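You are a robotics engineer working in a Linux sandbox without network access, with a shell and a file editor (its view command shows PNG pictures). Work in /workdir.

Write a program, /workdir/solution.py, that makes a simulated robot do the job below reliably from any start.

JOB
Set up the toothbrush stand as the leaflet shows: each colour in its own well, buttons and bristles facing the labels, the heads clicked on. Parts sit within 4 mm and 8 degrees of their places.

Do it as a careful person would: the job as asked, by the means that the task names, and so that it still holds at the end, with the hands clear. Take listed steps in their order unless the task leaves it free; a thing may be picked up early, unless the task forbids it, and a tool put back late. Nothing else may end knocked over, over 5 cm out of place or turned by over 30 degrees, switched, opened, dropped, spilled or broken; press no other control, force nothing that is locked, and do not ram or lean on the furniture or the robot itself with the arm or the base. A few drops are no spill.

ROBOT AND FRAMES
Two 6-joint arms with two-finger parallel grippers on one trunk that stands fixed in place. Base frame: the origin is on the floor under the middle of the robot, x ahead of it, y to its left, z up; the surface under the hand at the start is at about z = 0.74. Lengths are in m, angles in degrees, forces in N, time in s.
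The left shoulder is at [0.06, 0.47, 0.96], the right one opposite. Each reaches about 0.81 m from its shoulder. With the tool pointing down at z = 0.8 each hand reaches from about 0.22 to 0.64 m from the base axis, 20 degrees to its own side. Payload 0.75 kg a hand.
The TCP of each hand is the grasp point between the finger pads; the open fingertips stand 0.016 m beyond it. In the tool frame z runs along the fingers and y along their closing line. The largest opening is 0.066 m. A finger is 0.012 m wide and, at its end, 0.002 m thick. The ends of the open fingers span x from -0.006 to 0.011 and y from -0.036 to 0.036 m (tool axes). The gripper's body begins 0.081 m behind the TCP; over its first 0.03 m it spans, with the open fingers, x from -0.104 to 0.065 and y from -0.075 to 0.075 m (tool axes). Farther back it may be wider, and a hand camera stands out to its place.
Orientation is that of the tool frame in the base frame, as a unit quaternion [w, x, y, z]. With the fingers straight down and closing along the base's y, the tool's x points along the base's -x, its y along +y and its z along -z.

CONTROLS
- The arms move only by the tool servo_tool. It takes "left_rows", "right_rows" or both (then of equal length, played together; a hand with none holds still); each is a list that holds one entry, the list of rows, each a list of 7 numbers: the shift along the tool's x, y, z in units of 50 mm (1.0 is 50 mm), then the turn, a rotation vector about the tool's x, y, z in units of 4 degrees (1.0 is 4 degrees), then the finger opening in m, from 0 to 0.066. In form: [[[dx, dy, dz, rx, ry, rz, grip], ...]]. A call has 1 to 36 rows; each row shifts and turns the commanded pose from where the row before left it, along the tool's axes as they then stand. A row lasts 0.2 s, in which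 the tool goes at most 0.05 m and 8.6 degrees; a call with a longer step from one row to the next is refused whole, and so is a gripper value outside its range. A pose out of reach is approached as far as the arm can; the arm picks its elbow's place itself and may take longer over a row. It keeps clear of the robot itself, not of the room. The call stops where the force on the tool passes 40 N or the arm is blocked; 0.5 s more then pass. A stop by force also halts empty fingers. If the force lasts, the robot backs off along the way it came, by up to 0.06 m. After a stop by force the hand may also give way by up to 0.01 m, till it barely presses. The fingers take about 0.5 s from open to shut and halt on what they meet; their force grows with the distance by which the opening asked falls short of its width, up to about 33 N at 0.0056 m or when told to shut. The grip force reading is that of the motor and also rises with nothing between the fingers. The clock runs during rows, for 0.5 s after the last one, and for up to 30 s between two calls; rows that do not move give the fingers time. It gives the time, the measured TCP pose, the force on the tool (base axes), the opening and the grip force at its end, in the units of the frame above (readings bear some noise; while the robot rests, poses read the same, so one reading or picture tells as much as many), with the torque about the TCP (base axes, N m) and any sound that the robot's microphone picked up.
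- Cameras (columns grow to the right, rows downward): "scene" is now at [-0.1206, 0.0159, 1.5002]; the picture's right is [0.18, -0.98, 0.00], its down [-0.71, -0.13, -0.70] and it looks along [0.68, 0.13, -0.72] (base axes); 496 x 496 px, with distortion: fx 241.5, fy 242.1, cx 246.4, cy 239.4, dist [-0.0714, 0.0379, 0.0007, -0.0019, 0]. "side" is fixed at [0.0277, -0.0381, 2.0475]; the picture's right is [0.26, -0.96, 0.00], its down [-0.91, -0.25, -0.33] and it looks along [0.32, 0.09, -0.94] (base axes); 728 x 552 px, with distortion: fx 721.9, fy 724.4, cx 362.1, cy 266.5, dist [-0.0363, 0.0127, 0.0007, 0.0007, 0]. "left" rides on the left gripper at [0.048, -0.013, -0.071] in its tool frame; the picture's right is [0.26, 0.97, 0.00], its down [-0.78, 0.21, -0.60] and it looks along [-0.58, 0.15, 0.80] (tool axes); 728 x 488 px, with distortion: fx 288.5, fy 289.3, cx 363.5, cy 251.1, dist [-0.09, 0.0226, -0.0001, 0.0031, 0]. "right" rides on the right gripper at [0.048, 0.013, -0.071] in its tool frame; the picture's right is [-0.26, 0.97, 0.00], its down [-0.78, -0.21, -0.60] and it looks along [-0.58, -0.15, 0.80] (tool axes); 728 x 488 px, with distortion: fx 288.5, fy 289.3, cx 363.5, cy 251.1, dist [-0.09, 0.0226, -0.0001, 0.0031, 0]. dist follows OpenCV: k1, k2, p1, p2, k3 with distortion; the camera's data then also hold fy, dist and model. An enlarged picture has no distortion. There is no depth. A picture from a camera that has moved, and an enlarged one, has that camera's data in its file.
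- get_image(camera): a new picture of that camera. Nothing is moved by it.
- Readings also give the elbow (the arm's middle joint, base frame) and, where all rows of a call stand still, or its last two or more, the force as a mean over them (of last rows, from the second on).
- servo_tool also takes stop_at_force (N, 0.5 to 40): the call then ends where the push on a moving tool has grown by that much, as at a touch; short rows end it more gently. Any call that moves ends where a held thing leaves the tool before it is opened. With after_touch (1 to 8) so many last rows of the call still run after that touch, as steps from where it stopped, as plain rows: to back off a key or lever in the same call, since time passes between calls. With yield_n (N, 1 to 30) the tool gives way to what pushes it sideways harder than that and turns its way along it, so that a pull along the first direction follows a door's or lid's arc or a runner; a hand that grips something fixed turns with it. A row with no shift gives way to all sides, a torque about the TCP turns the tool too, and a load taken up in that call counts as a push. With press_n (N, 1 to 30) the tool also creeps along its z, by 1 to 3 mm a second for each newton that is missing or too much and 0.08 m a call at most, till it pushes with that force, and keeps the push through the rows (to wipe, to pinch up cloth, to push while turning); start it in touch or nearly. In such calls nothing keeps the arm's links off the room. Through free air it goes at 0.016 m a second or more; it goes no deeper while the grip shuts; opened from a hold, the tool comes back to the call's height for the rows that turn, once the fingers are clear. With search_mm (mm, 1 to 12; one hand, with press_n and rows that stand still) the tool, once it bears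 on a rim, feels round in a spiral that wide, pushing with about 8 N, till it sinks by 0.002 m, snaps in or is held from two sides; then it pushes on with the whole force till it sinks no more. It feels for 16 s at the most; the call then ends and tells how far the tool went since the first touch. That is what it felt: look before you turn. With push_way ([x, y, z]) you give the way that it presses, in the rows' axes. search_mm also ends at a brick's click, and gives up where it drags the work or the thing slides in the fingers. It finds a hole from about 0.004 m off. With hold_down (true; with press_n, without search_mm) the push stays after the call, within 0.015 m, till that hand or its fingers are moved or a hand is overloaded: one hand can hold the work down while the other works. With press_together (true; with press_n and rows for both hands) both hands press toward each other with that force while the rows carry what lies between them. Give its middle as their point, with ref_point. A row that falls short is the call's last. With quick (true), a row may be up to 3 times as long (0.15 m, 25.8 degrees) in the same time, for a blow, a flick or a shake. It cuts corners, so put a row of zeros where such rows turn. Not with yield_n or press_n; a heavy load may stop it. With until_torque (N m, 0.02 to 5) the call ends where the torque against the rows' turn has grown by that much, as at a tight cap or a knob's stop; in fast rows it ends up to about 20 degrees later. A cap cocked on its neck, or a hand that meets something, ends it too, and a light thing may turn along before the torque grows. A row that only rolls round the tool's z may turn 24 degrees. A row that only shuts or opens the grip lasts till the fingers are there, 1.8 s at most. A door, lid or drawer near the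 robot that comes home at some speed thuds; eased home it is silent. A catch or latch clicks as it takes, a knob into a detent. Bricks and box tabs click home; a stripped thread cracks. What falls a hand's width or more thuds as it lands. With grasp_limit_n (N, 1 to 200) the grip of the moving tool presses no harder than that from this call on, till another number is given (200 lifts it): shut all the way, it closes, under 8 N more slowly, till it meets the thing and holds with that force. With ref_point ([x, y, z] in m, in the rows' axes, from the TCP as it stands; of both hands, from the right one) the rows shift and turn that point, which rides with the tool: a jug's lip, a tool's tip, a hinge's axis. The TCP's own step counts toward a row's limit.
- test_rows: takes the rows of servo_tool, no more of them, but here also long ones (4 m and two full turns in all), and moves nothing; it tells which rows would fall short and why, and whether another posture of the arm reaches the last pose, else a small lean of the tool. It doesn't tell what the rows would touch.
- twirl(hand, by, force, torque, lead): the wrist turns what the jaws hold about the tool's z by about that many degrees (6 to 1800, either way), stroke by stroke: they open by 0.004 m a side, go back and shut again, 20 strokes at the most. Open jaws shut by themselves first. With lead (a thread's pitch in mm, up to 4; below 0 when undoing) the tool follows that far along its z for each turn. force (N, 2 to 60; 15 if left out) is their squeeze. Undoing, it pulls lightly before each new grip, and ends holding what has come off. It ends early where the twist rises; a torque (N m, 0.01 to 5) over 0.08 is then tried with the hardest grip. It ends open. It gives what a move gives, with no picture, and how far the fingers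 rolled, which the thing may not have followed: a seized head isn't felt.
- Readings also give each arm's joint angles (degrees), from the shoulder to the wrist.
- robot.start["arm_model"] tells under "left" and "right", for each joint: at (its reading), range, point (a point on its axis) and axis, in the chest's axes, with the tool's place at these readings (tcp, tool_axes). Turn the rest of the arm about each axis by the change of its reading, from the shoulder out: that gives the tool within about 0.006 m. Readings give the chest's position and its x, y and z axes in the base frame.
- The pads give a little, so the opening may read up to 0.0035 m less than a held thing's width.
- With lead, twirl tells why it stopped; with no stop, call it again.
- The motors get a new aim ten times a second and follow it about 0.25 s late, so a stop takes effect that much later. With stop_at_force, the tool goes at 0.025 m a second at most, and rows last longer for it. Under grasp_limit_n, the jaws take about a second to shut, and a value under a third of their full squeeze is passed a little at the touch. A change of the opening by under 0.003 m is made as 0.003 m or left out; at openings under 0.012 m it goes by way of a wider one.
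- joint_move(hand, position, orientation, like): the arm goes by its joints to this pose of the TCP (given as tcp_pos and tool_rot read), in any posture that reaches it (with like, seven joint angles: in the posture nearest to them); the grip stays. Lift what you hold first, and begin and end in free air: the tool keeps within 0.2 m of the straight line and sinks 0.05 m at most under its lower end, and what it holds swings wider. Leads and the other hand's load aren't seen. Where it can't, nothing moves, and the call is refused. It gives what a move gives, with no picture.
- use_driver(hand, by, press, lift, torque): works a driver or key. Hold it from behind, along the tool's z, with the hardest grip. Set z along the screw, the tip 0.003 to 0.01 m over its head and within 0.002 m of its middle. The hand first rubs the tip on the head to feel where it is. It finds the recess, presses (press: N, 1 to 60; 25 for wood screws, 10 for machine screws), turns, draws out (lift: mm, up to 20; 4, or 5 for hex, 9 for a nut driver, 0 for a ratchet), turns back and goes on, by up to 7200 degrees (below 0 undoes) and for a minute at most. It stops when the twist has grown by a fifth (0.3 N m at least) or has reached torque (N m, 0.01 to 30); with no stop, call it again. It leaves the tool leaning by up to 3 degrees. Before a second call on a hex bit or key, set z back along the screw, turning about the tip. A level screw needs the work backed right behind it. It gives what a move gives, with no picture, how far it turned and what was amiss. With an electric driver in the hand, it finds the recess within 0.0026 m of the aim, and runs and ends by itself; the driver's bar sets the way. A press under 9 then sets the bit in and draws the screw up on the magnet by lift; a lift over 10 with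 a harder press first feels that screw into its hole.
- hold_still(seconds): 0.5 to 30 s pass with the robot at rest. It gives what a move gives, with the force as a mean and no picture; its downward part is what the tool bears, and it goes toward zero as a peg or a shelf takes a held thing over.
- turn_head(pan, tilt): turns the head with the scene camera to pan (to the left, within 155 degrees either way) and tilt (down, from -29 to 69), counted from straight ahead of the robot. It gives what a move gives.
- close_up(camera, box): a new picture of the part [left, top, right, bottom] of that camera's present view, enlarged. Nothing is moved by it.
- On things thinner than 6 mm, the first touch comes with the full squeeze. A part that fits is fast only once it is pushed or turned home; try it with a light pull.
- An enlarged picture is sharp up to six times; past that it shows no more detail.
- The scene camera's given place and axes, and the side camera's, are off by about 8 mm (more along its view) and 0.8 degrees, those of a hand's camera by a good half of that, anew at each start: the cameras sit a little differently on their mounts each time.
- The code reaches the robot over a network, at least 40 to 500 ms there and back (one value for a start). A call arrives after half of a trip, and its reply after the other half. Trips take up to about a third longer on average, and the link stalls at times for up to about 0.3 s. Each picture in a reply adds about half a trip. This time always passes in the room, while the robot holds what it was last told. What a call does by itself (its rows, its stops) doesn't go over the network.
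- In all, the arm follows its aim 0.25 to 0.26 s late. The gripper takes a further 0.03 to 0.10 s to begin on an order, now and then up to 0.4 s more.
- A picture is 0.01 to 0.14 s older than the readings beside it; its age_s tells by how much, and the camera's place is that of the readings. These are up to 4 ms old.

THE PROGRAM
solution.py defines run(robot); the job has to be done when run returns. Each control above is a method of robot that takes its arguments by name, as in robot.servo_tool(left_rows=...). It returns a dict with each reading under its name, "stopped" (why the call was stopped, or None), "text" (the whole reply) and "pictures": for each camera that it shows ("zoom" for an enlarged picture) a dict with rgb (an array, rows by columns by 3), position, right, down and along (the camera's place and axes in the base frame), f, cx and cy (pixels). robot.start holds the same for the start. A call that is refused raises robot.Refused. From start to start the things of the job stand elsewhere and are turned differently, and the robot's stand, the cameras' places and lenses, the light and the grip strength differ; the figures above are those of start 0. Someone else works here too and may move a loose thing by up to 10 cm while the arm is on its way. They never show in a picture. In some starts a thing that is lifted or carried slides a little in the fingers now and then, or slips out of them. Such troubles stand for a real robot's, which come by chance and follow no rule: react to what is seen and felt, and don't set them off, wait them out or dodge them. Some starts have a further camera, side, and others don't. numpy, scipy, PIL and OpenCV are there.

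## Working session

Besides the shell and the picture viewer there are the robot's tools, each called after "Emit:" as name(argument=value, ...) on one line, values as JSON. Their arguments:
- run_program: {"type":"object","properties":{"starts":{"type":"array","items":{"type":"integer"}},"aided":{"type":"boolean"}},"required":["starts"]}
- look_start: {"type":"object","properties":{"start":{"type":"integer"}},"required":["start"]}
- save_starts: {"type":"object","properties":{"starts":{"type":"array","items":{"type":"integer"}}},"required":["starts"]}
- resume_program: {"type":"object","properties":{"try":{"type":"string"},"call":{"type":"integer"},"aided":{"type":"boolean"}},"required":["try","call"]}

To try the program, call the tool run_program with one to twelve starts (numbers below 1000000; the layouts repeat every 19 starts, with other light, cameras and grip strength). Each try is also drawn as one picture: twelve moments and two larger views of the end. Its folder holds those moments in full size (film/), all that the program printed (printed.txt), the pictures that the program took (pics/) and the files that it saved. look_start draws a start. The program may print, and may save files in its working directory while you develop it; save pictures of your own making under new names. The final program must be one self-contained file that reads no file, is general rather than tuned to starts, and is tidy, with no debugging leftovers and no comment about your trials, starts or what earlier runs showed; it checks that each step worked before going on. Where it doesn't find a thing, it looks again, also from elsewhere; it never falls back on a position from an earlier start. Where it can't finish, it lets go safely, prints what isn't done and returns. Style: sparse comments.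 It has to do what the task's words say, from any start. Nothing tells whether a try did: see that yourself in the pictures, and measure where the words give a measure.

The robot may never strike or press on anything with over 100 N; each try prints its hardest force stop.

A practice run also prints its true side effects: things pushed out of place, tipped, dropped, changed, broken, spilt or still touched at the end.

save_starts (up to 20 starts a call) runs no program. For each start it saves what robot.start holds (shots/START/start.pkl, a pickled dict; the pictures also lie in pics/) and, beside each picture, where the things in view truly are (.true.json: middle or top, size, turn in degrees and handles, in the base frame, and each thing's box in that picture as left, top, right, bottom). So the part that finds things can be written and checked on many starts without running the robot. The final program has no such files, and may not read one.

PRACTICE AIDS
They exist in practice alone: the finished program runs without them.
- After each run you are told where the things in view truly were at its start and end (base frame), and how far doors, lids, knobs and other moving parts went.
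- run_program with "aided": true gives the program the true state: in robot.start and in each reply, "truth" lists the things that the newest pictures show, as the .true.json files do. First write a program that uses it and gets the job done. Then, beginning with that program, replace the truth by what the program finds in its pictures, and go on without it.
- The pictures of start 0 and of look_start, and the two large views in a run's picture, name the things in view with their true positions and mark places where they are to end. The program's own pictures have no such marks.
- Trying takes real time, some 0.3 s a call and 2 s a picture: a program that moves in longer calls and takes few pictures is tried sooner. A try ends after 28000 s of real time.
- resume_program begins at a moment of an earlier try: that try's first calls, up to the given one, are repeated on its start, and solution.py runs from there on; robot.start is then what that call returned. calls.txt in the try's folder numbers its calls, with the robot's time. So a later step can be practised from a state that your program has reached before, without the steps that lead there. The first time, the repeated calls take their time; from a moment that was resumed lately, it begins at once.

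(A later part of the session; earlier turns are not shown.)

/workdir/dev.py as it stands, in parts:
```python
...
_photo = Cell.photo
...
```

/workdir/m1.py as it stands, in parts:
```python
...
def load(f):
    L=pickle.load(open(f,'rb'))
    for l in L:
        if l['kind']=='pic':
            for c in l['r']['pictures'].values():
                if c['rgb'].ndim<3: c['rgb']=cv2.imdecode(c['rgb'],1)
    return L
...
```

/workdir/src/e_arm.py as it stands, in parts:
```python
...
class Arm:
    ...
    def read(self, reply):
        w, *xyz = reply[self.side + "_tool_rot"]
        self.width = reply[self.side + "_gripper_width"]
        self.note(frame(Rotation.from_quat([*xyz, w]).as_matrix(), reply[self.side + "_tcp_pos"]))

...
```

```bash
cd /workdir && cat dev.py exp/x1.py mont.py plot.py summ.py
```

```text
# ================================================================ development only
import pickle, time, traceback
np.set_printoptions(precision=2, suppress=True, linewidth=200)
SHOTS = []
def overlay(picture):
    if not hasattr(picture, 'draw'):
        picture.draw = np.clip(picture.image * 1.25, 0, 255).astype(np.uint8); picture.n = len(SHOTS); picture.lines = 0; SHOTS.append(picture.n)
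    return picture.draw
_fit = Cell.fit
FITS = []
def dev_fit(self, picture, thing):
    fit, H = _fit(self, picture, thing)
    if fit.count or len(fit.rows) >= 10:
        im = overlay(picture); uv = picture.pixels(apply(fit.T, fit.rows[:, :3]))
        for p, m in zip(uv, getattr(fit, 'miss', [9] * len(uv))): cv2.circle(im, tuple(int(v) for v in p * 8), 11, (0, 255, 0) if abs(m) < 1.2 else (255, 0, 0), -1, cv2.LINE_AA, 3)
        picture.lines += 1
        cv2.putText(im, f'{picture.n} {picture.camera.name} {thing.name} q{fit.quality:.2f} n{len(fit.rows)} s{getattr(fit, "surprise", -1):.0f}', (3, 14 * picture.lines), 0, .5, (255, 255, 0), 1)
        cv2.imwrite(f'o{picture.n:03d}.jpg', im[..., ::-1])
        if hasattr(fit, 'miss'): FITS.append(dict(n=picture.n, cam=picture.camera.name, kind=thing.kind, colour=thing.colour, T=fit.T, T0=fit.expected, cov=fit.cov, rows=fit.rows.astype(np.float32), miss=fit.miss, f=picture.f, c=picture.centre, file=picture.file, q=fit.quality, s=fit.surprise, held=thing.parent in [a.tool for a in self.arms], balance=picture.camera.balance))
    return fit, H
Cell.fit = dev_fit
class Spy:
    def __init__(s, robot): s._r = robot; s.start = robot.start; s.Refused = robot.Refused; s.n = 0; s.truth = robot.start.get('truth', []); s.time = 0
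    def __getattr__(s, name):
        def f(**kw):
            s.n += 1; r = getattr(s._r, name)(**kw); s.last = r; s.time = r.get('time_s', s.time)
            if r.get('truth'): s.truth = r['truth']
            if r.get('stopped'): print('  STOP', s.n, r['stopped'][:150])
            odd = [l for l in r['text'].split('\n') if not l.startswith(('left', 'right', 'chest', 'head', 'time_s', 'stopped'))]
            if odd and name != 'close_up': print('  TEXT', s.n, [l[:160] for l in odd])
            return r
        return f
_photo = Cell.photo
def dev_photo(self, camera, points):
    p = _photo(self, camera, points); p.file = self.robot.n; return p
Cell.photo = dev_photo
TRUE_NAME = dict(stand='toothbrush stand', leaflet='toothbrush stand leaflet', block='peg block', timer='sand timer', head='brush head', hood='brush hood', handle='%s brush handle', ring='%s ring')
def true_poses(truth, thing):
    name = TRUE_NAME[thing.kind] % thing.colour if thing.colour else TRUE_NAME[thing.kind]
    return [shift(*t['centre'][:2], t['foot_top_z'][0]) @ turn(2, t['yaw']) @ shift(y=.001 * (thing.kind == 'head')) for t in truth if t['name'] == name]
def true_error(cell, thing):
    c = true_poses(cell.robot.truth, thing)
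    if not c: return None
    T = min(c, key=lambda T: norm(T[:3, 3] - thing.pose[:3, 3]))
    return np.r_[(thing.pose[:3, 3] - T[:3, 3]) * 1e3, wrap(yaw(thing.pose) - yaw(T))].round(1)
def seed(cell, truth):
    for thing in cell.things:
        c = true_poses(truth, thing); k = [t for t in cell.things if t.name == thing.name].index(thing)
        if k < len(c):
            thing.put(None, c[k], spread(np.array([3, 3, .2]), np.array([.05, .05, 1.5]))); thing.known = True
        else: print('not in truth', thing.name)
def sd(cell, a, b):
    T, H = cell.belief.relate(a, b); s = np.sqrt(np.diag(H @ cell.belief.P @ H.T)); return np.r_[s[:3] * 1e3, np.degrees(s[3:])]
def run(robot):
    cell = Job(Spy(robot)) if 'Job' in globals() else Cell(Spy(robot)); t0 = time.time()
    try: experiment(cell)
    except Exception: print(traceback.format_exc()[-1500:])
    finally: pickle.dump(FITS, open('fits.pkl', 'wb')); print('real', round(time.time() - t0), 'cpu', round(time.process_time()))
def begin(cell):
    for arm in cell.arms:
        up = shift(z=1.12 - arm.tool.pose[2, 3]) @ arm.tool.pose
        arm.line(shift(*(arm.mount[:3, 3] - up[:3, 3]) * [.15, .15, 0]) @ up, .03)
    for arm in cell.arms:
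        arm.follow([arm.home]); arm.arrive(arm.home)
def experiment(cell):
    begin(cell)
    pic = cell.photo(cell.camera, np.array([(x, y, TABLE) for x in (.2, .7) for y in (-.35, .65)]))
    seed(cell, cell.robot.truth)
    for arm in cell.arms:
        for g in (.03, .05):
            arm.grip(g); print('fingers', cell.calibrate_fingers(arm), log(inv(arm.lens) @ arm.camera.T) * 1e3, arm.width)
    for arm in cell.arms:
        for k in range(4):
            qs = cell.vantages(arm, cell.stand.corners(), near=.42 - .04 * k, across=None if k == 0 else arm.camera.pose[:3, 3])
            qs = [q for q in qs if arm.tool_at(q)[2, 3] > 1.0]
            cell.travel(arm, qs[0]); e = qs[0] - arm.q
            pic = cell.photo(arm.camera, np.vstack([apply(cell.stand.pose, apply(inv(cell.stand.pose), cell.stand.corners()) * (1.5 if k == 0 else 1))]))
            print(arm.side, qs[0].round(), e, cell.measure(pic, cell.stand), arm.offsets.value, true_error(cell, cell.stand))
        cell.travel(arm, arm.home)
    for x in (.32, .57):
        for y in (-.2, .15, .5):
            pic = cell.photo(cell.camera, np.array([(x + a, y + b, TABLE) for a in (-.12, .12) for b in (-.17, .17)]))
            for t in cell.things: cell.measure(pic, t)
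    for t in [cell.leaflet, cell.block, *cell.handles[:2], cell.timer, *cell.heads[:2], *cell.rings[:2], *cell.hoods]:
        arm = min(cell.arms, key=lambda a: norm(a.mount[:3, 3] - t.pose[:3, 3])); out = []
        if cell.other(arm).tool.pose[1, 3] * arm.sign > -.5: cell.travel(cell.other(arm), cell.other(arm).home)
        for k in range(1 if t is cell.leaflet else 3):
            qs = cell.vantages(arm, t.corners(), near=.2 - .03 * k, but=[t], across=None if k == 0 else arm.camera.pose[:3, 3])
            if not len(qs): continue
            cell.travel(arm, qs[0]); pic = cell.photo(arm.camera, t.corners()); out += [cell.measure(pic, t), round(FITS[-1]['q'], 2), round(FITS[-1]['s'])]
        print(t.name, out, true_error(cell, t))
import sys
from PIL import Image, ImageDraw
out, cols, w = sys.argv[1], int(sys.argv[2]), int(sys.argv[3]); fs=sys.argv[4:]
ims=[]
for f in fs:
    m=Image.open(f).convert('RGB'); s=min(w/m.width, w*.8/m.height); m=m.resize((int(m.width*s),int(m.height*s)),Image.LANCZOS)
    ImageDraw.Draw(m).text((3,3),f.split('/')[-1],fill='red'); ims.append(m)
h=max(m.height for m in ims)
W=Image.new('RGB',(cols*w,h*((len(ims)+cols-1)//cols)))
for i,m in enumerate(ims): W.paste(m,((i%cols)*w,(i//cols)*h))
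W.save(out)
import numpy as np, cv2
def panel(series,title='',w=320,h=260):
    im=np.full((h,w,3),255,np.uint8); xs=np.concatenate([s[0] for s in series]); ys=np.concatenate([s[1] for s in series])
    x0,x1,y0,y1=xs.min(),xs.max()+1e-9,ys.min(),ys.max()+1e-9
    f=lambda x,y:(int(40+(x-x0)/(x1-x0)*(w-50)),int(h-22-(y-y0)/(y1-y0)*(h-42)))
    for t in np.linspace(0,1,5):
        a=f(x0+t*(x1-x0),y0); cv2.line(im,a,(a[0],20),(220,)*3); cv2.putText(im,f'{x0+t*(x1-x0):.3g}',(a[0]-18,h-6),0,.35,(0,0,0))
        a=f(x0,y0+t*(y1-y0)); cv2.line(im,a,(w-10,a[1]),(220,)*3); cv2.putText(im,f'{y0+t*(y1-y0):.3g}',(0,a[1]+3),0,.35,(0,0,0))
    for k,s in enumerate(series):
        c=[(0,0,255),(255,0,0),(0,160,0),(0,0,0),(200,0,200),(0,160,200)][k%6]; P=[f(x,y) for x,y in zip(s[0],s[1])]
        for p in P: cv2.circle(im,p,2,c,-1)
        if len(s)>2 and P: cv2.polylines(im,[np.array(P)],False,c)
    cv2.putText(im,title,(44,13),0,.45,(0,0,0)); return im
def grid(ims,cols,path='pics/m.png'):
    h=max(i.shape[0] for i in ims); w=max(i.shape[1] for i in ims); W=np.zeros((h*((len(ims)+cols-1)//cols),w*cols,3),np.uint8)
    for k,i in enumerate(ims): W[k//cols*h:k//cols*h+i.shape[0],k%cols*w:k%cols*w+i.shape[1]]=i
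    cv2.imwrite(path,W)
import pickle, json, glob, numpy as np
from PIL import Image, ImageDraw
for s in range(19):
    st=pickle.load(open(f'shots/{s}/start.pkl','rb'))
    T={}
    for f in glob.glob(f'shots/{s}/pics/*.true.json'):
        for t in json.load(open(f))['things']:
            T[(t['name'],tuple(t['centre']))]=t
    print(s, list(st['pictures']), st['left_tcp_pos'], st['right_tcp_pos'], st['head pan, tilt'], np.round(st['pictures']['scene']['position'],3))
    print('   ', '; '.join(f"{t['name'].replace('brush ','').replace('tooth','')} {t['centre'][0]:.2f},{t['centre'][1]:.2f} y{t['yaw']:.0f}" for k,t in sorted(T.items())))
    if s<19: print('   ', {t['name'].split()[-1]:(t['size'],t['foot_top_z'][0]) for k,t in sorted(T.items())}) if s<3 else None
W=Image.new('RGB',(5*400,4*300))
for s in range(19):
    m=Image.open(f'shots/{s}/pics/000_scene.png').crop((80,120,420,375)).resize((400,300),Image.LANCZOS)
    ImageDraw.Draw(m).text((3,3),str(s),fill='red')
    W.paste(m,((s%5)*400,(s//5)*300))
W.save('pics/all.png')
```

```bash
cd /workdir && ls runs/013_start0 | head -80; ls runs/013_start0/pics | head; cat runs/013_start0/printed.txt | cut -c1-200; cat shots/0/pics/000_scene.true.json | head -c 2500
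```

```text
calls.txt
film
film.png
fits.pkl
o000.jpg
o001.jpg
o002.jpg
o003.jpg
o004.jpg
o005.jpg
o006.jpg
o007.jpg
o008.jpg
o009.jpg
o010.jpg
o011.jpg
o012.jpg
o013.jpg
o014.jpg
o015.jpg
o016.jpg
o017.jpg
o018.jpg
o019.jpg
o020.jpg
o021.jpg
o022.jpg
o023.jpg
o024.jpg
o025.jpg
o026.jpg
o027.jpg
o028.jpg
o029.jpg
o030.jpg
o031.jpg
o032.jpg
o033.jpg
o034.jpg
o035.jpg
o036.jpg
o037.jpg
o038.jpg
o039.jpg
o040.jpg
o041.jpg
o042.jpg
o043.jpg
o044.jpg
pics
printed.txt
solution.py
000_left.json
000_left.png
000_right.json
000_right.png
000_scene.json
000_scene.png
000_side.json
000_side.png
010_zoom.json
010_zoom.png
not in truth leaflet
not in truth block
fingers True [ 1.44 -2.39  6.88 -1.27  2.29 -4.17] 0.03
fingers True [ 1.45 -2.33  6.63 -1.37  2.17 -5.38] 0.0502
fingers True [ 3.62  4.72  3.05 -3.17 -0.8   1.87] 0.03
fingers True [ 3.69  4.76  2.79 -3.62 -1.35  2.28] 0.0502
left [-49.  20.  56.  -0. 104.  49.] [-0.07 -0.15 -0.06  0.24 -0.01  0.23] True [-0.36  0.33  0.18  2.35 -1.25  0.34] [-0.1  0.1  0.   0.2]
left [-100.    5.  102.   35.   79. -103.] [ 0.07 -0.2  -0.06 -0.12 -0.29 -0.05] True [-1.26  0.27  0.1   3.4  -1.25  0.21] [ 0.3  0.3  0.  -0.3]
left [-22.  26.  64. -27.  97. 103.] [ 0.37 -0.18  0.1  -0.04 -0.07  0.3 ] True [-1.35  0.34 -0.    3.44 -1.08 -0.1 ] [-0.3  0.9  0.  -0.1]
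left [-83.   4.  93.  20.  79. -81.] [ 0.1  -0.07 -0.2   0.    0.42  0.24] True [-1.38  0.35  0.04  3.46 -1.13 -0.13] [-0.2  0.8  0.  -0.1]
right [ 42.   7.  90.  19.  68. -53.] [-0.07 -0.13 -0.22 -0.02  0.24 -0.59] True [ 0.65 -0.19 -0.37 -0.82  0.77 -1.65] [-2.7 -1.1 -0.  -0.5]
right [ 84.  44.  38. -23.  95.  82.] [ 0.03 -0.16  0.3   0.3  -0.33 -0.07] True [ 0.23  0.14 -0.02 -0.32 -0.05 -3.02] [-1.3 -0.6 -0.  -0.2]
right [ 39.  21.  75.  23.  76. -68.] [-0.33 -0.65 -0.02 -0.19 -0.14 -0.1 ] True [ 0.2   0.12 -0.01 -0.3   0.02 -2.89] [-1.6 -0.8 -0.  -0.3]
right [ 87.  46.  28. -24. 103.  83.] [-0.07  0.01  0.07  0.1  -0.13  0.04] True [ 0.19  0.13  0.06 -0.28 -0.05 -3.  ] [-1.6 -0.8 -0.1 -0.3]
leaflet [False, 0.0, 0] None
block [] [-326.  171. -740.   68.]
pink handle [True, 0.67, 10, True, 0.75, 13, True, 0.66, 5] [ 2.4  0.2 -0.1  0.1]
blue handle [True, 0.66, 3, True, 0.67, 7, True, 0.67, 1] [ 1.7  1.3 -0.   0. ]
timer [True, 0.8, 7, False, 0.59, 1, False, 0.83, 31] [ 1.1 -0.   0.  -0.1]
head [True, 0.62, 9, True, 0.62, 2, True, 0.62, 5] [-0.5 -0.4  0.  -1.6]
head [True, 0.65, 8, True, 0.62, 1, False, 0.55, 10] [-0.7 -0.3  0.  -1.4]
pink ring [False, 0.37, 6, False, 0.41, 1, False, 0.63, 40] [ 0.9 -0.1  0.   0. ]
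blue ring [False, 0.37, 1, False, 0.45, 2, False, 0.54, 24] [ 0.7 -0.3  0.  -0. ]
hood [True, 0.9, 3, True, 0.71, 3, True, 0.9, 2] [ 0.2 -0.3  0.   0. ]
hood [True, 0.91, 2, True, 0.82, 5, True, 0.89, 2] [-0.3 -0.1  0.1 -0.1]
hood [True, 0.87, 1, True, 0.84, 5, True, 0.89, 1] [-0.4 -0.9  0.   0.5]
real 180 cpu 10
{"time_s": 0.0, "things": [{"name": "toothbrush stand", "centre": [0.361, 0.069, 0.753], "size": [0.224, 0.08, 0.026], "yaw": -67.0, "tilt": 0, "foot_top_z": [0.74, 0.766], "box": [228, 275, 293, 308]}, {"name": "pink brush handle", "centre": [0.576, 0.253, 0.831], "size": [0.028, 0.028, 0.182], "yaw": -60.0, "tilt": 0, "foot_top_z": [0.74, 0.922], "box": [222, 229, 229, 246]}, {"name": "pink ring", "centre": [0.482, 0.138, 0.744], "size": [0.022, 0.022, 0.009], "yaw": -134.0, "tilt": 0, "foot_top_z": [0.74, 0.749], "box": [246, 262, 251, 267]}, {"name": "brush hood", "centre": [0.602, -0.142, 0.785], "size": [0.028, 0.028, 0.09], "yaw": -1.0, "tilt": 0, "foot_top_z": [0.74, 0.83], "box": [314, 234, 326, 254]}, {"name": "blue brush handle", "centre": [0.357, 0.442, 0.831], "size": [0.028, 0.028, 0.182], "yaw": -138.0, "tilt": 0, "foot_top_z": [0.74, 0.922], "box": [152, 256, 169, 282]}, {"name": "blue ring", "centre": [0.511, 0.052, 0.744], "size": [0.022, 0.022, 0.009], "yaw": 4.0, "tilt": 0, "foot_top_z": [0.74, 0.749]}, {"name": "brush hood", "centre": [0.443, -0.1, 0.785], "size": [0.028, 0.028, 0.09], "yaw": -41.0, "tilt": 0, "foot_top_z": [0.74, 0.83], "box": [303, 264, 316, 284]}, {"name": "green brush handle", "centre": [0.364, 0.325, 0.831], "size": [0.028, 0.028, 0.182], "yaw": -55.0, "tilt": 0, "foot_top_z": [0.74, 0.922], "box": [183, 250, 198, 285]}, {"name": "green ring", "centre": [0.508, 0.189, 0.744], "size": [0.022, 0.022, 0.009], "yaw": -84.0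, "tilt": 0, "foot_top_z": [0.74, 0.749]}, {"name": "brush hood", "centre": [0.513, -0.231, 0.785], "size": [0.028, 0.028, 0.09], "yaw": -9.0, "tilt": 0, "foot_top_z": [0.74, 0.83], "box": [337, 254, 351, 274]}, {"name": "sand timer", "centre": [0.486, -0.011, 0.781], "size": [0.024, 0.024, 0.082], "yaw": 127.0, "tilt": 0, "foot_top_z": [0.74, 0.822], "box": [282, 261, 289, 272]}, {"name": "brush head", "centre": [0.308, -0.129, 0.786], "size": [0.014, 0.016, 0.072], "yaw": -68.0, "tilt": 0, "foot_top_z": [0.75, 0.821], "box": [314, 301, 322, 315]}, {"name": "brush head", "centre": [0.325, -0.171, 0.786], "size": [0.014, 0.016, 0.072], "yaw": -68.0, "tilt": 0, "foot_top_z": [0.75, 0.821], "box": [325, 299, 336, 312]}, {"name": "brush head", "centre": [0.341, -0.213, 0.786], "size": [0.014, 0.016, 0.072], "yaw": -68.0, "tilt": 0, "foot_top_z": [0.75, 0.821], "box": [338, 297, 348, 309]}, {"name": "peg block", "centre": [0.326, -0.171, 0.75], "size": [0.14, 0.044, 0.02], "yaw": -68.0, "tilt": 0, "foot_
```

View /workdir/start0/pics/000_side.png

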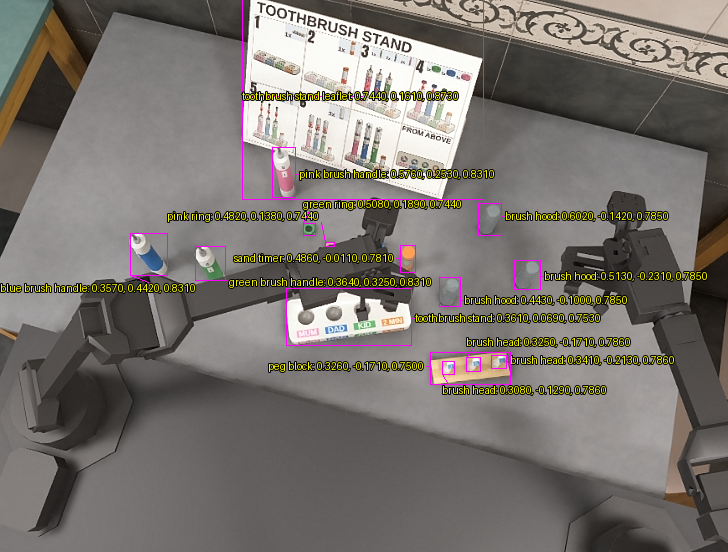

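```bash
cd /workdir && python3 mont.py pics/m.png 3 620 runs/013_start0/o0{14,15,16,20,21,22}.jpg && python3 mont.py pics/m2.png 3 620 runs/013_start0/o0{23,24,25,29,30,31}.jpg && python3 -c "
from PIL import Image; print(Image.open('runs/013_start0/o030.jpg').size)"
```

```text
(728, 485)
```

View /workdir/pics/m.png

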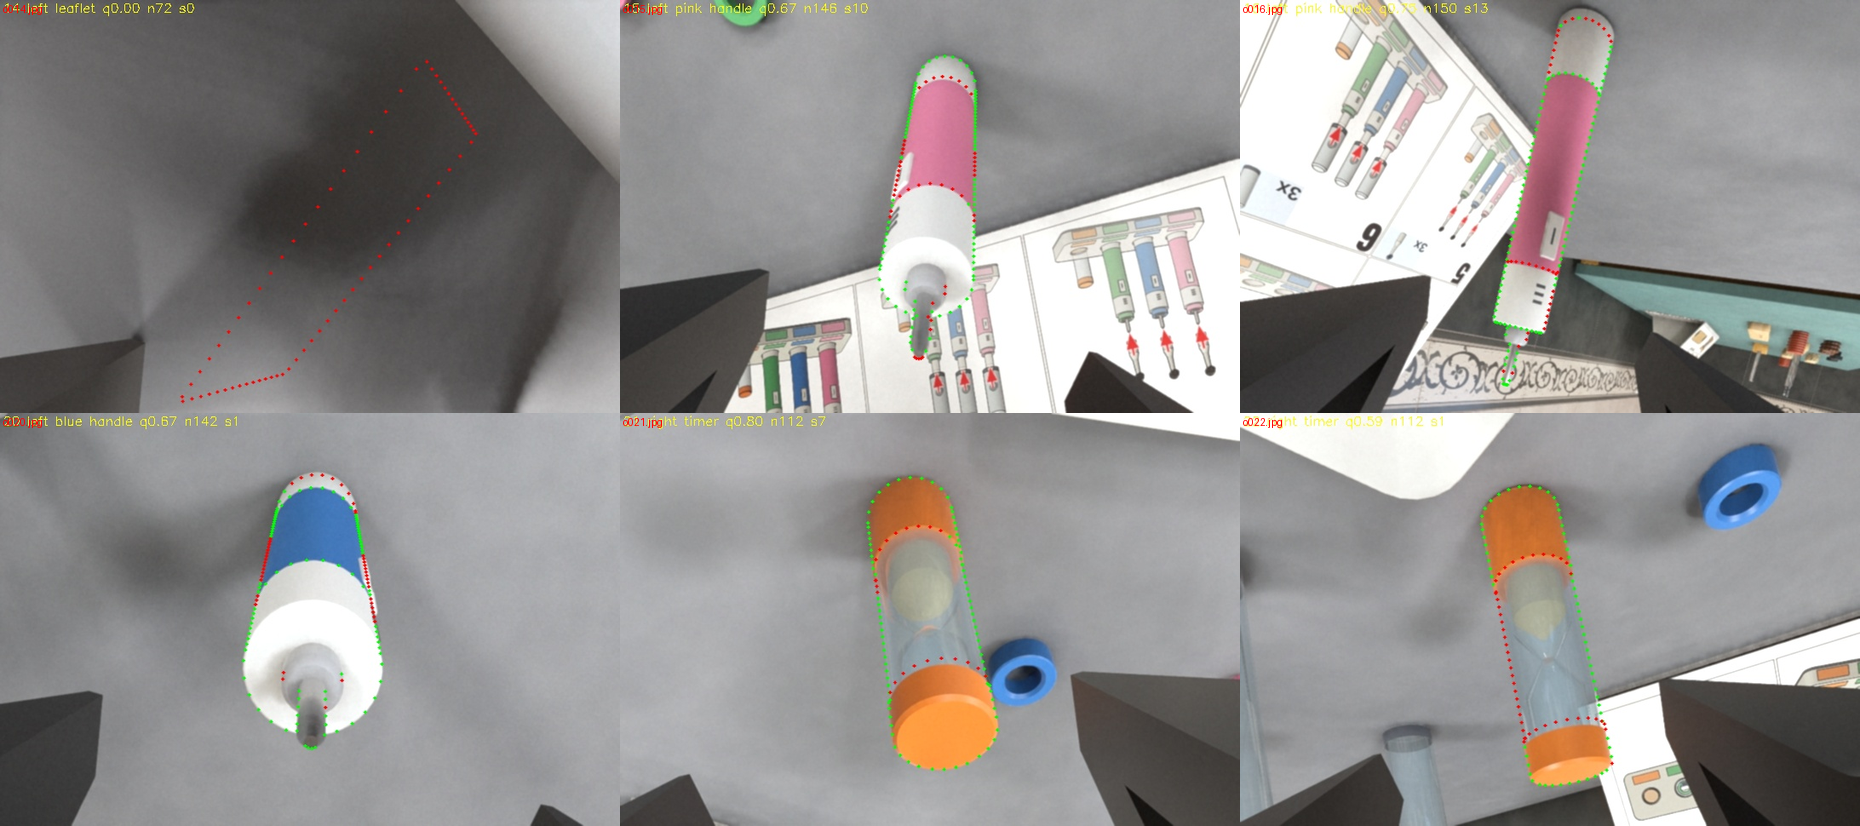

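View /workdir/pics/m2.png

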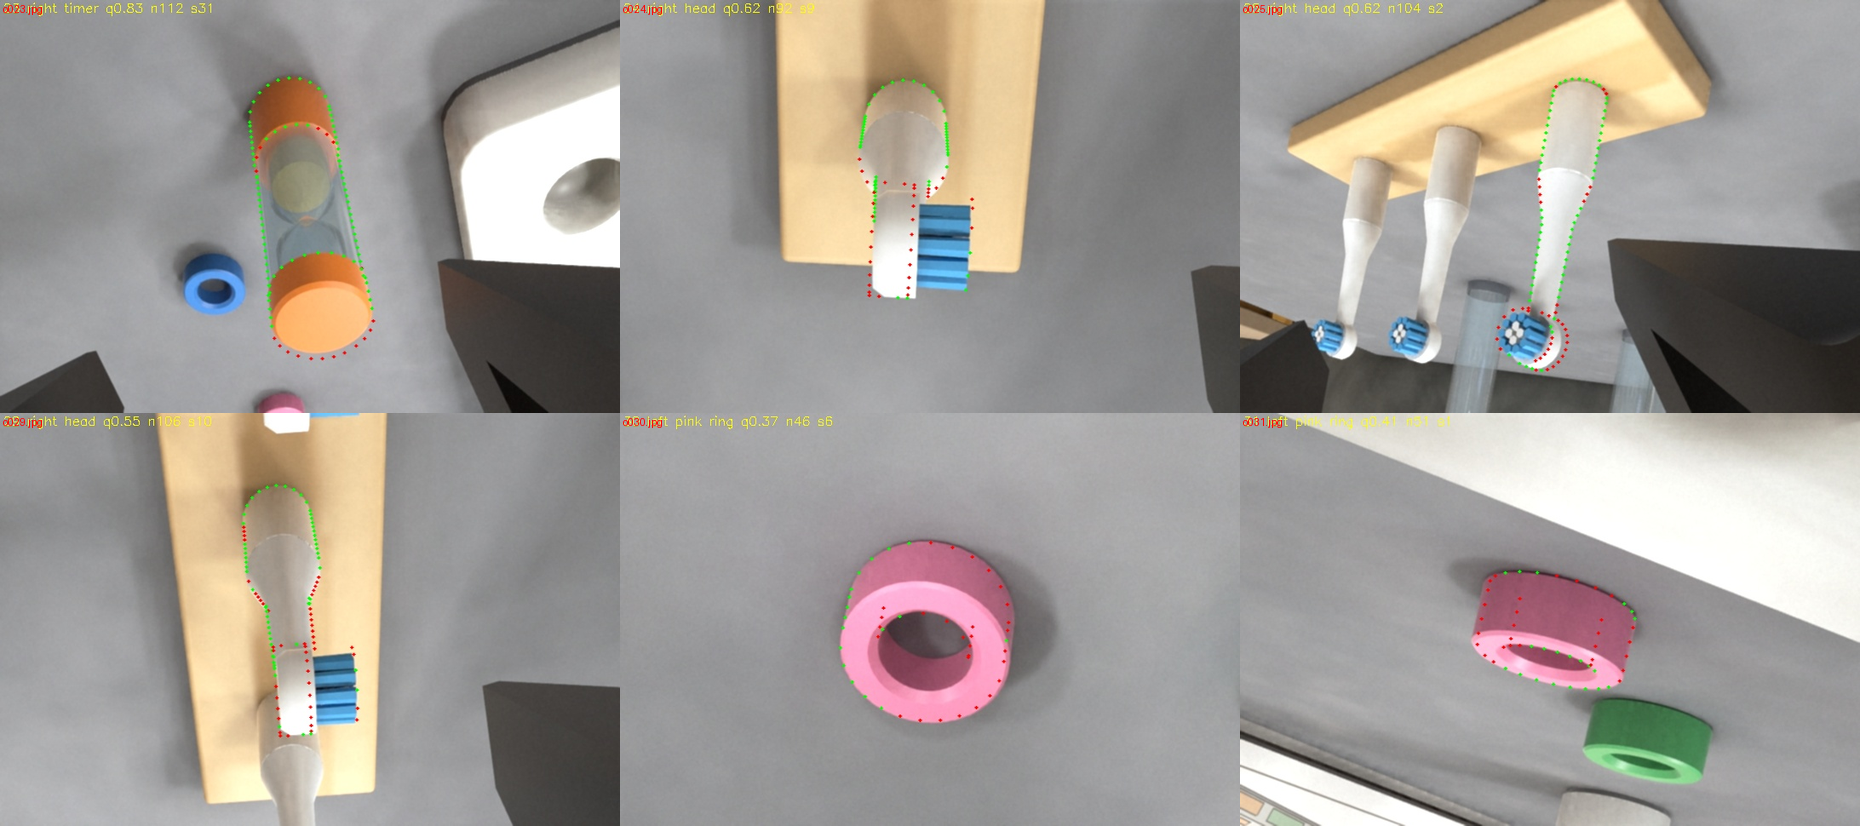

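```bash
cd /workdir && cat > crop.py <<'EOF'
import pickle,sys,numpy as np,cv2
run=sys.argv[1]; F=pickle.load(open(run+'/fits.pkl','rb')); ims=[]
for n in map(int,sys.argv[2:]):
    f=[f for f in F if f['n']==n][0]; im=cv2.imread(f"{run}/pics/{f['file']:03d}_zoom.png")
    p=f['rows'][:,:3]@f['T'][:3,:3].T+f['T'][:3,3]; uv=p[:,:2]/p[:,2:]*f['f']+f['c']
    lo=np.maximum(uv.min(0)-15,0).astype(int); hi=(uv.max(0)+15).astype(int); c=im[lo[1]:hi[1],lo[0]:hi[0]]
    s=900/c.shape[0]; ims.append(cv2.resize(c,None,fx=s,fy=s,interpolation=cv2.INTER_CUBIC)[:898])
cv2.imwrite('pics/m.png',np.hstack(ims))
EOF
python3 crop.py runs/013_start0 16 19 25 28 26 29 22; python3 -c "
import pickle
for f in pickle.load(open('runs/013_start0/fits.pkl','rb')): print(f['n'],f['cam'],f['kind'],f['colour'],round(f['q'],2),round(f['s']),f['file'],round(f['f']/f['T'][2,3]/1000,1),end=' | ')"
```

```text
0 left stand None 0.94 2 18 1.2 | 1 left stand None 0.85 3 21 2.6 | 2 left stand None 0.84 4 24 1.9 | 3 left stand None 0.84 3 27 2.6 | 4 right stand None 0.98 5 32 1.4 | 5 right stand None 0.85 12 35 2.0 | 6 right stand None 1.0 6 38 1.7 | 7 right stand None 0.85 3 41 2.1 | 8 scene stand None 0.98 3 44 1.1 | 8 scene timer None 0.85 1 44 1.0 | 8 scene head None 0.76 12 44 1.2 | 8 scene head None 0.73 6 44 1.2 | 8 scene head None 0.77 2 44 1.2 | 8 scene hood None 0.77 1 44 1.1 | 8 scene hood None 0.79 1 44 1.0 | 9 scene stand None 0.98 4 45 1.2 | 9 scene handle green 0.85 3 45 1.1 | 9 scene timer None 0.76 1 45 1.1 | 9 scene ring pink 1.0 0 45 1.1 | 9 scene ring blue 0.96 0 45 1.1 | 9 scene ring green 0.98 0 45 1.0 | 10 scene handle blue 0.81 2 46 1.1 | 10 scene handle green 0.86 1 46 1.1 | 11 scene stand None 0.93 0 47 1.4 | 11 scene timer None 0.85 1 47 1.3 | 11 scene head None 0.62 0 47 1.5 | 11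 scene head None 0.66 0 47 1.5 | 11 scene head None 0.72 1 47 1.5 | 11 scene hood None 0.82 0 47 1.2 | 11 scene hood None 0.85 0 47 1.3 | 11 scene hood None 0.85 1 47 1.3 | 12 scene stand None 0.98 3 48 1.4 | 12 scene handle pink 0.81 1 48 1.2 | 12 scene timer None 0.83 1 48 1.3 | 12 scene ring pink 0.96 0 48 1.3 | 12 scene ring blue 0.98 0 48 1.3 | 12 scene ring green 0.98 0 48 1.3 | 13 scene handle blue 0.82 2 49 1.3 | 13 scene handle green 0.86 2 49 1.3 | 14 left leaflet None 0.0 0 52 0.8 | 15 left handle pink 0.67 10 55 2.5 | 16 left handle pink 0.75 13 58 2.3 | 17 left handle pink 0.66 5 61 2.6 | 18 left handle blue 0.66 3 64 3.3 | 19 left handle blue 0.67 7 67 2.4 | 20 left handle blue 0.67 1 70 3.3 | 21 right timer None 0.8 7 75 4.2 | 22 right timer None 0.59 1 78 3.8 | 23 right timer None 0.83 31 82 4.0 | 24 right head None 0.62 9 85 6.8 | 25 right head None 0.62 2 89 4.5 | 26 right head None 0.62 5 92 5.5 | 27 right head None 0.65 8 95 5.6 | 28 right head None 0.62 1 99 4.5 | 29 right head None 0.55 10 103 5.7 | 30 left ring pink 0.37 6 108 8.6 | 31 left ring pink 0.41 1 111 8.0 | 32 left ring pink 0.63 40 114 8.9 | 33 left ring blue 0.37 1 117 8.3 | 34 left ring blue 0.45 2 120 8.0 | 35 left ring blue 0.54 24 123 8.9 | 36 right hood None 0.9 3 128 3.7 | 37 right hood None 0.71 3 131 3.5 | 38 right hood None 0.9 2 134 3.6 | 39 right hood None 0.91 2 137 4.1 | 40 right hood None 0.82 5 140 3.5 | 41 right hood None 0.89 2 143 3.8 | 42 right hood None 0.87 1 146 3.6 | 43 right hood None 0.84 5 150 3.6 | 44 right hood None 0.89 1 153 3.5 | [ WARN:0@0.044] global loadsave.cpp:275 findDecoder imread_('runs/013_start0/pics/089_zoom.png'): can't open/read file: check file path/integrity
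Traceback (most recent call last):
  File "/workdir/crop.py", line 6, in <module>
    lo=np.maximum(uv.min(0)-15,0).astype(int); hi=(uv.max(0)+15).astype(int); c=im[lo[1]:hi[1],lo[0]:hi[0]]
                                                                                ~~^^^^^^^^^^^^^^^^^^^^^^^^^
TypeError: 'NoneType' object is not subscriptable
```

```bash
cd /workdir && ls runs/013_start0/pics | grep png | tr '\n' ' '; sed -n 76,92p runs/013_start0/calls.txt | cut -c1-150
```

```text
000_left.png 000_right.png 000_scene.png 000_side.png 010_zoom.png 012_zoom.png 014_zoom.png 016_zoom.png 019_zoom.png 023_zoom.png 027_zoom.png 031_zoom.png 035_zoom.png 042_zoom.png 046_zoom.png 050_zoom.png 054_zoom.png 058_zoom.png 059_zoom.png 060_zoom.png 061_zoom.png 062_zoom.png 063_zoom.png 067_zoom.png 071_zoom.png 075_zoom.png 079_zoom.png 082_zoom.png 086_zoom.png 090_zoom.png 096_zoom.png 099_zoom.png 104_zoom.png 107_zoom.png 112_zoom.png 116_zoom.png 119_zoom.png 124_zoom.png 129_zoom.png 135_zoom.png 138_zoom.png 142_zoom.png 145_zoom.png 148_zoom.png 152_zoom.png 158_zoom.png 161_zoom.png 165_zoom.png 168_zoom.png 171_zoom.png 175_zoom.png 178_zoom.png 182_zoom.png 186_zoom.png 76 158.1 s servo_tool
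77 158.8 s joint_move
78 158.9 s close_up
79 167.1 s servo_tool
80 168.1 s servo_tool
81 168.9 s joint_move
82 169.0 s close_up
83 172.8 s servo_tool
84 173.6 s joint_move
85 173.8 s close_up
86 179.7 s servo_tool
87 180.8 s servo_tool
88 180.9 s close_up
89 188.5 s servo_tool
90 190.0 s joint_move
91 190.1 s close_up
92 192.4 s servo_tool
```

```bash
cd /workdir && cat > fitsio.py <<'EOF'
import pickle,glob,re
def load(run):
    F=pickle.load(open(run+'/fits.pkl','rb'))
    calls=[int(l.split()[0]) for l in open(run+'/calls.txt') if 'close_up' in l and l.split()[0].isdigit()]
    files=sorted(glob.glob(run+'/pics/*_zoom.png'),key=lambda s:int(s.split('/')[-1].split('_')[0]))
    calls=calls[-len(files):]
    order=sorted({f['file'] for f in F})
    m=dict(zip(calls,files))
    for f in F: f['path']=m.get(f['file']) or m.get(f['file']-1)
    return F
EOF
head -3 runs/013_start0/calls.txt; sed -i "s#F=pickle.load(open(run+'/fits.pkl','rb'))#import fitsio; F=fitsio.load(run)#; s#cv2.imread(f\"{run}/pics/{f\['file'\]:03d}_zoom.png\")#cv2.imread(f['path'])#" crop.py && python3 crop.py runs/013_start0 16 19 25 28 26 29 22
```

```text
1 3.4 s servo_tool
2 6.4 s servo_tool
3 11.9 s servo_tool[ WARN:0@0.061] global loadsave.cpp:275 findDecoder imread_(''): can't open/read file: check file path/integrity
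Traceback (most recent call last):
  File "/workdir/crop.py", line 6, in <module>
    lo=np.maximum(uv.min(0)-15,0).astype(int); hi=(uv.max(0)+15).astype(int); c=im[lo[1]:hi[1],lo[0]:hi[0]]
                                                                                ~~^^^^^^^^^^^^^^^^^^^^^^^^^
TypeError: 'NoneType' object is not subscriptable
```

```bash
cd /workdir && grep -n close_up runs/013_start0/calls.txt | awk '{print $1}' | tr '\n' ' '; wc -l runs/013_start0/calls.txt; tail -3 runs/013_start0/calls.txt; ls runs/013_start0/pics | grep -c zoom.png
```

```text
7:7 9:9 11:11 13:13 15:15 18:18 21:21 24:24 27:27 32:32 35:35 38:38 41:41 44:44 45:45 46:46 47:47 48:48 49:49 52:52 55:55 58:58 61:61 64:64 67:67 70:70 75:75 78:78 82:82 85:85 88:88 91:91 94:94 97:97 101:101 106:106 109:109 112:112 115:115 118:118 121:121 126:126 129:129 132:132 135:135 138:138 141:141 144:144 148:148 151:151 151 runs/013_start0/calls.txt
149 327.2 s servo_tool
150 328.0 s joint_move
151 328.0 s close_up
50
```

```bash
cd /workdir && cat > fitsio.py <<'EOF'
import pickle,glob
def load(run):
    F=pickle.load(open(run+'/fits.pkl','rb'))
    files=sorted(glob.glob(run+'/pics/*_zoom.png'),key=lambda s:int(s.split('/')[-1].split('_')[0]))
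    for f in F: f['path']=files[f['n']+5] if '013_' in run else files[f['file']]
    return F
EOF
python3 - <<'EOF'
import re
s=open('dev.py').read()
s=s.replace("p = _photo(self, camera, points); p.file = self.robot.n; return p","p = _photo(self, camera, points); p.file = self.robot.photos - 1; return p")
s=s.replace("s.n = 0; s.truth","s.n = s.photos = 0; s.truth")
s=s.replace("s.n += 1; r = getattr(s._r, name)(**kw); s.last","try: r = getattr(s._r, name)(**kw)\n            except s.Refused as e: print('  REFUSED', s.n, name, str(e)[:200]); raise\n            s.n += 1; s.photos += name == 'close_up'; s.last")
open('dev.py','w').write(s)
EOF
python3 crop.py runs/013_start0 16 19 25 28 26 29 22
```

```text
(no output)
```

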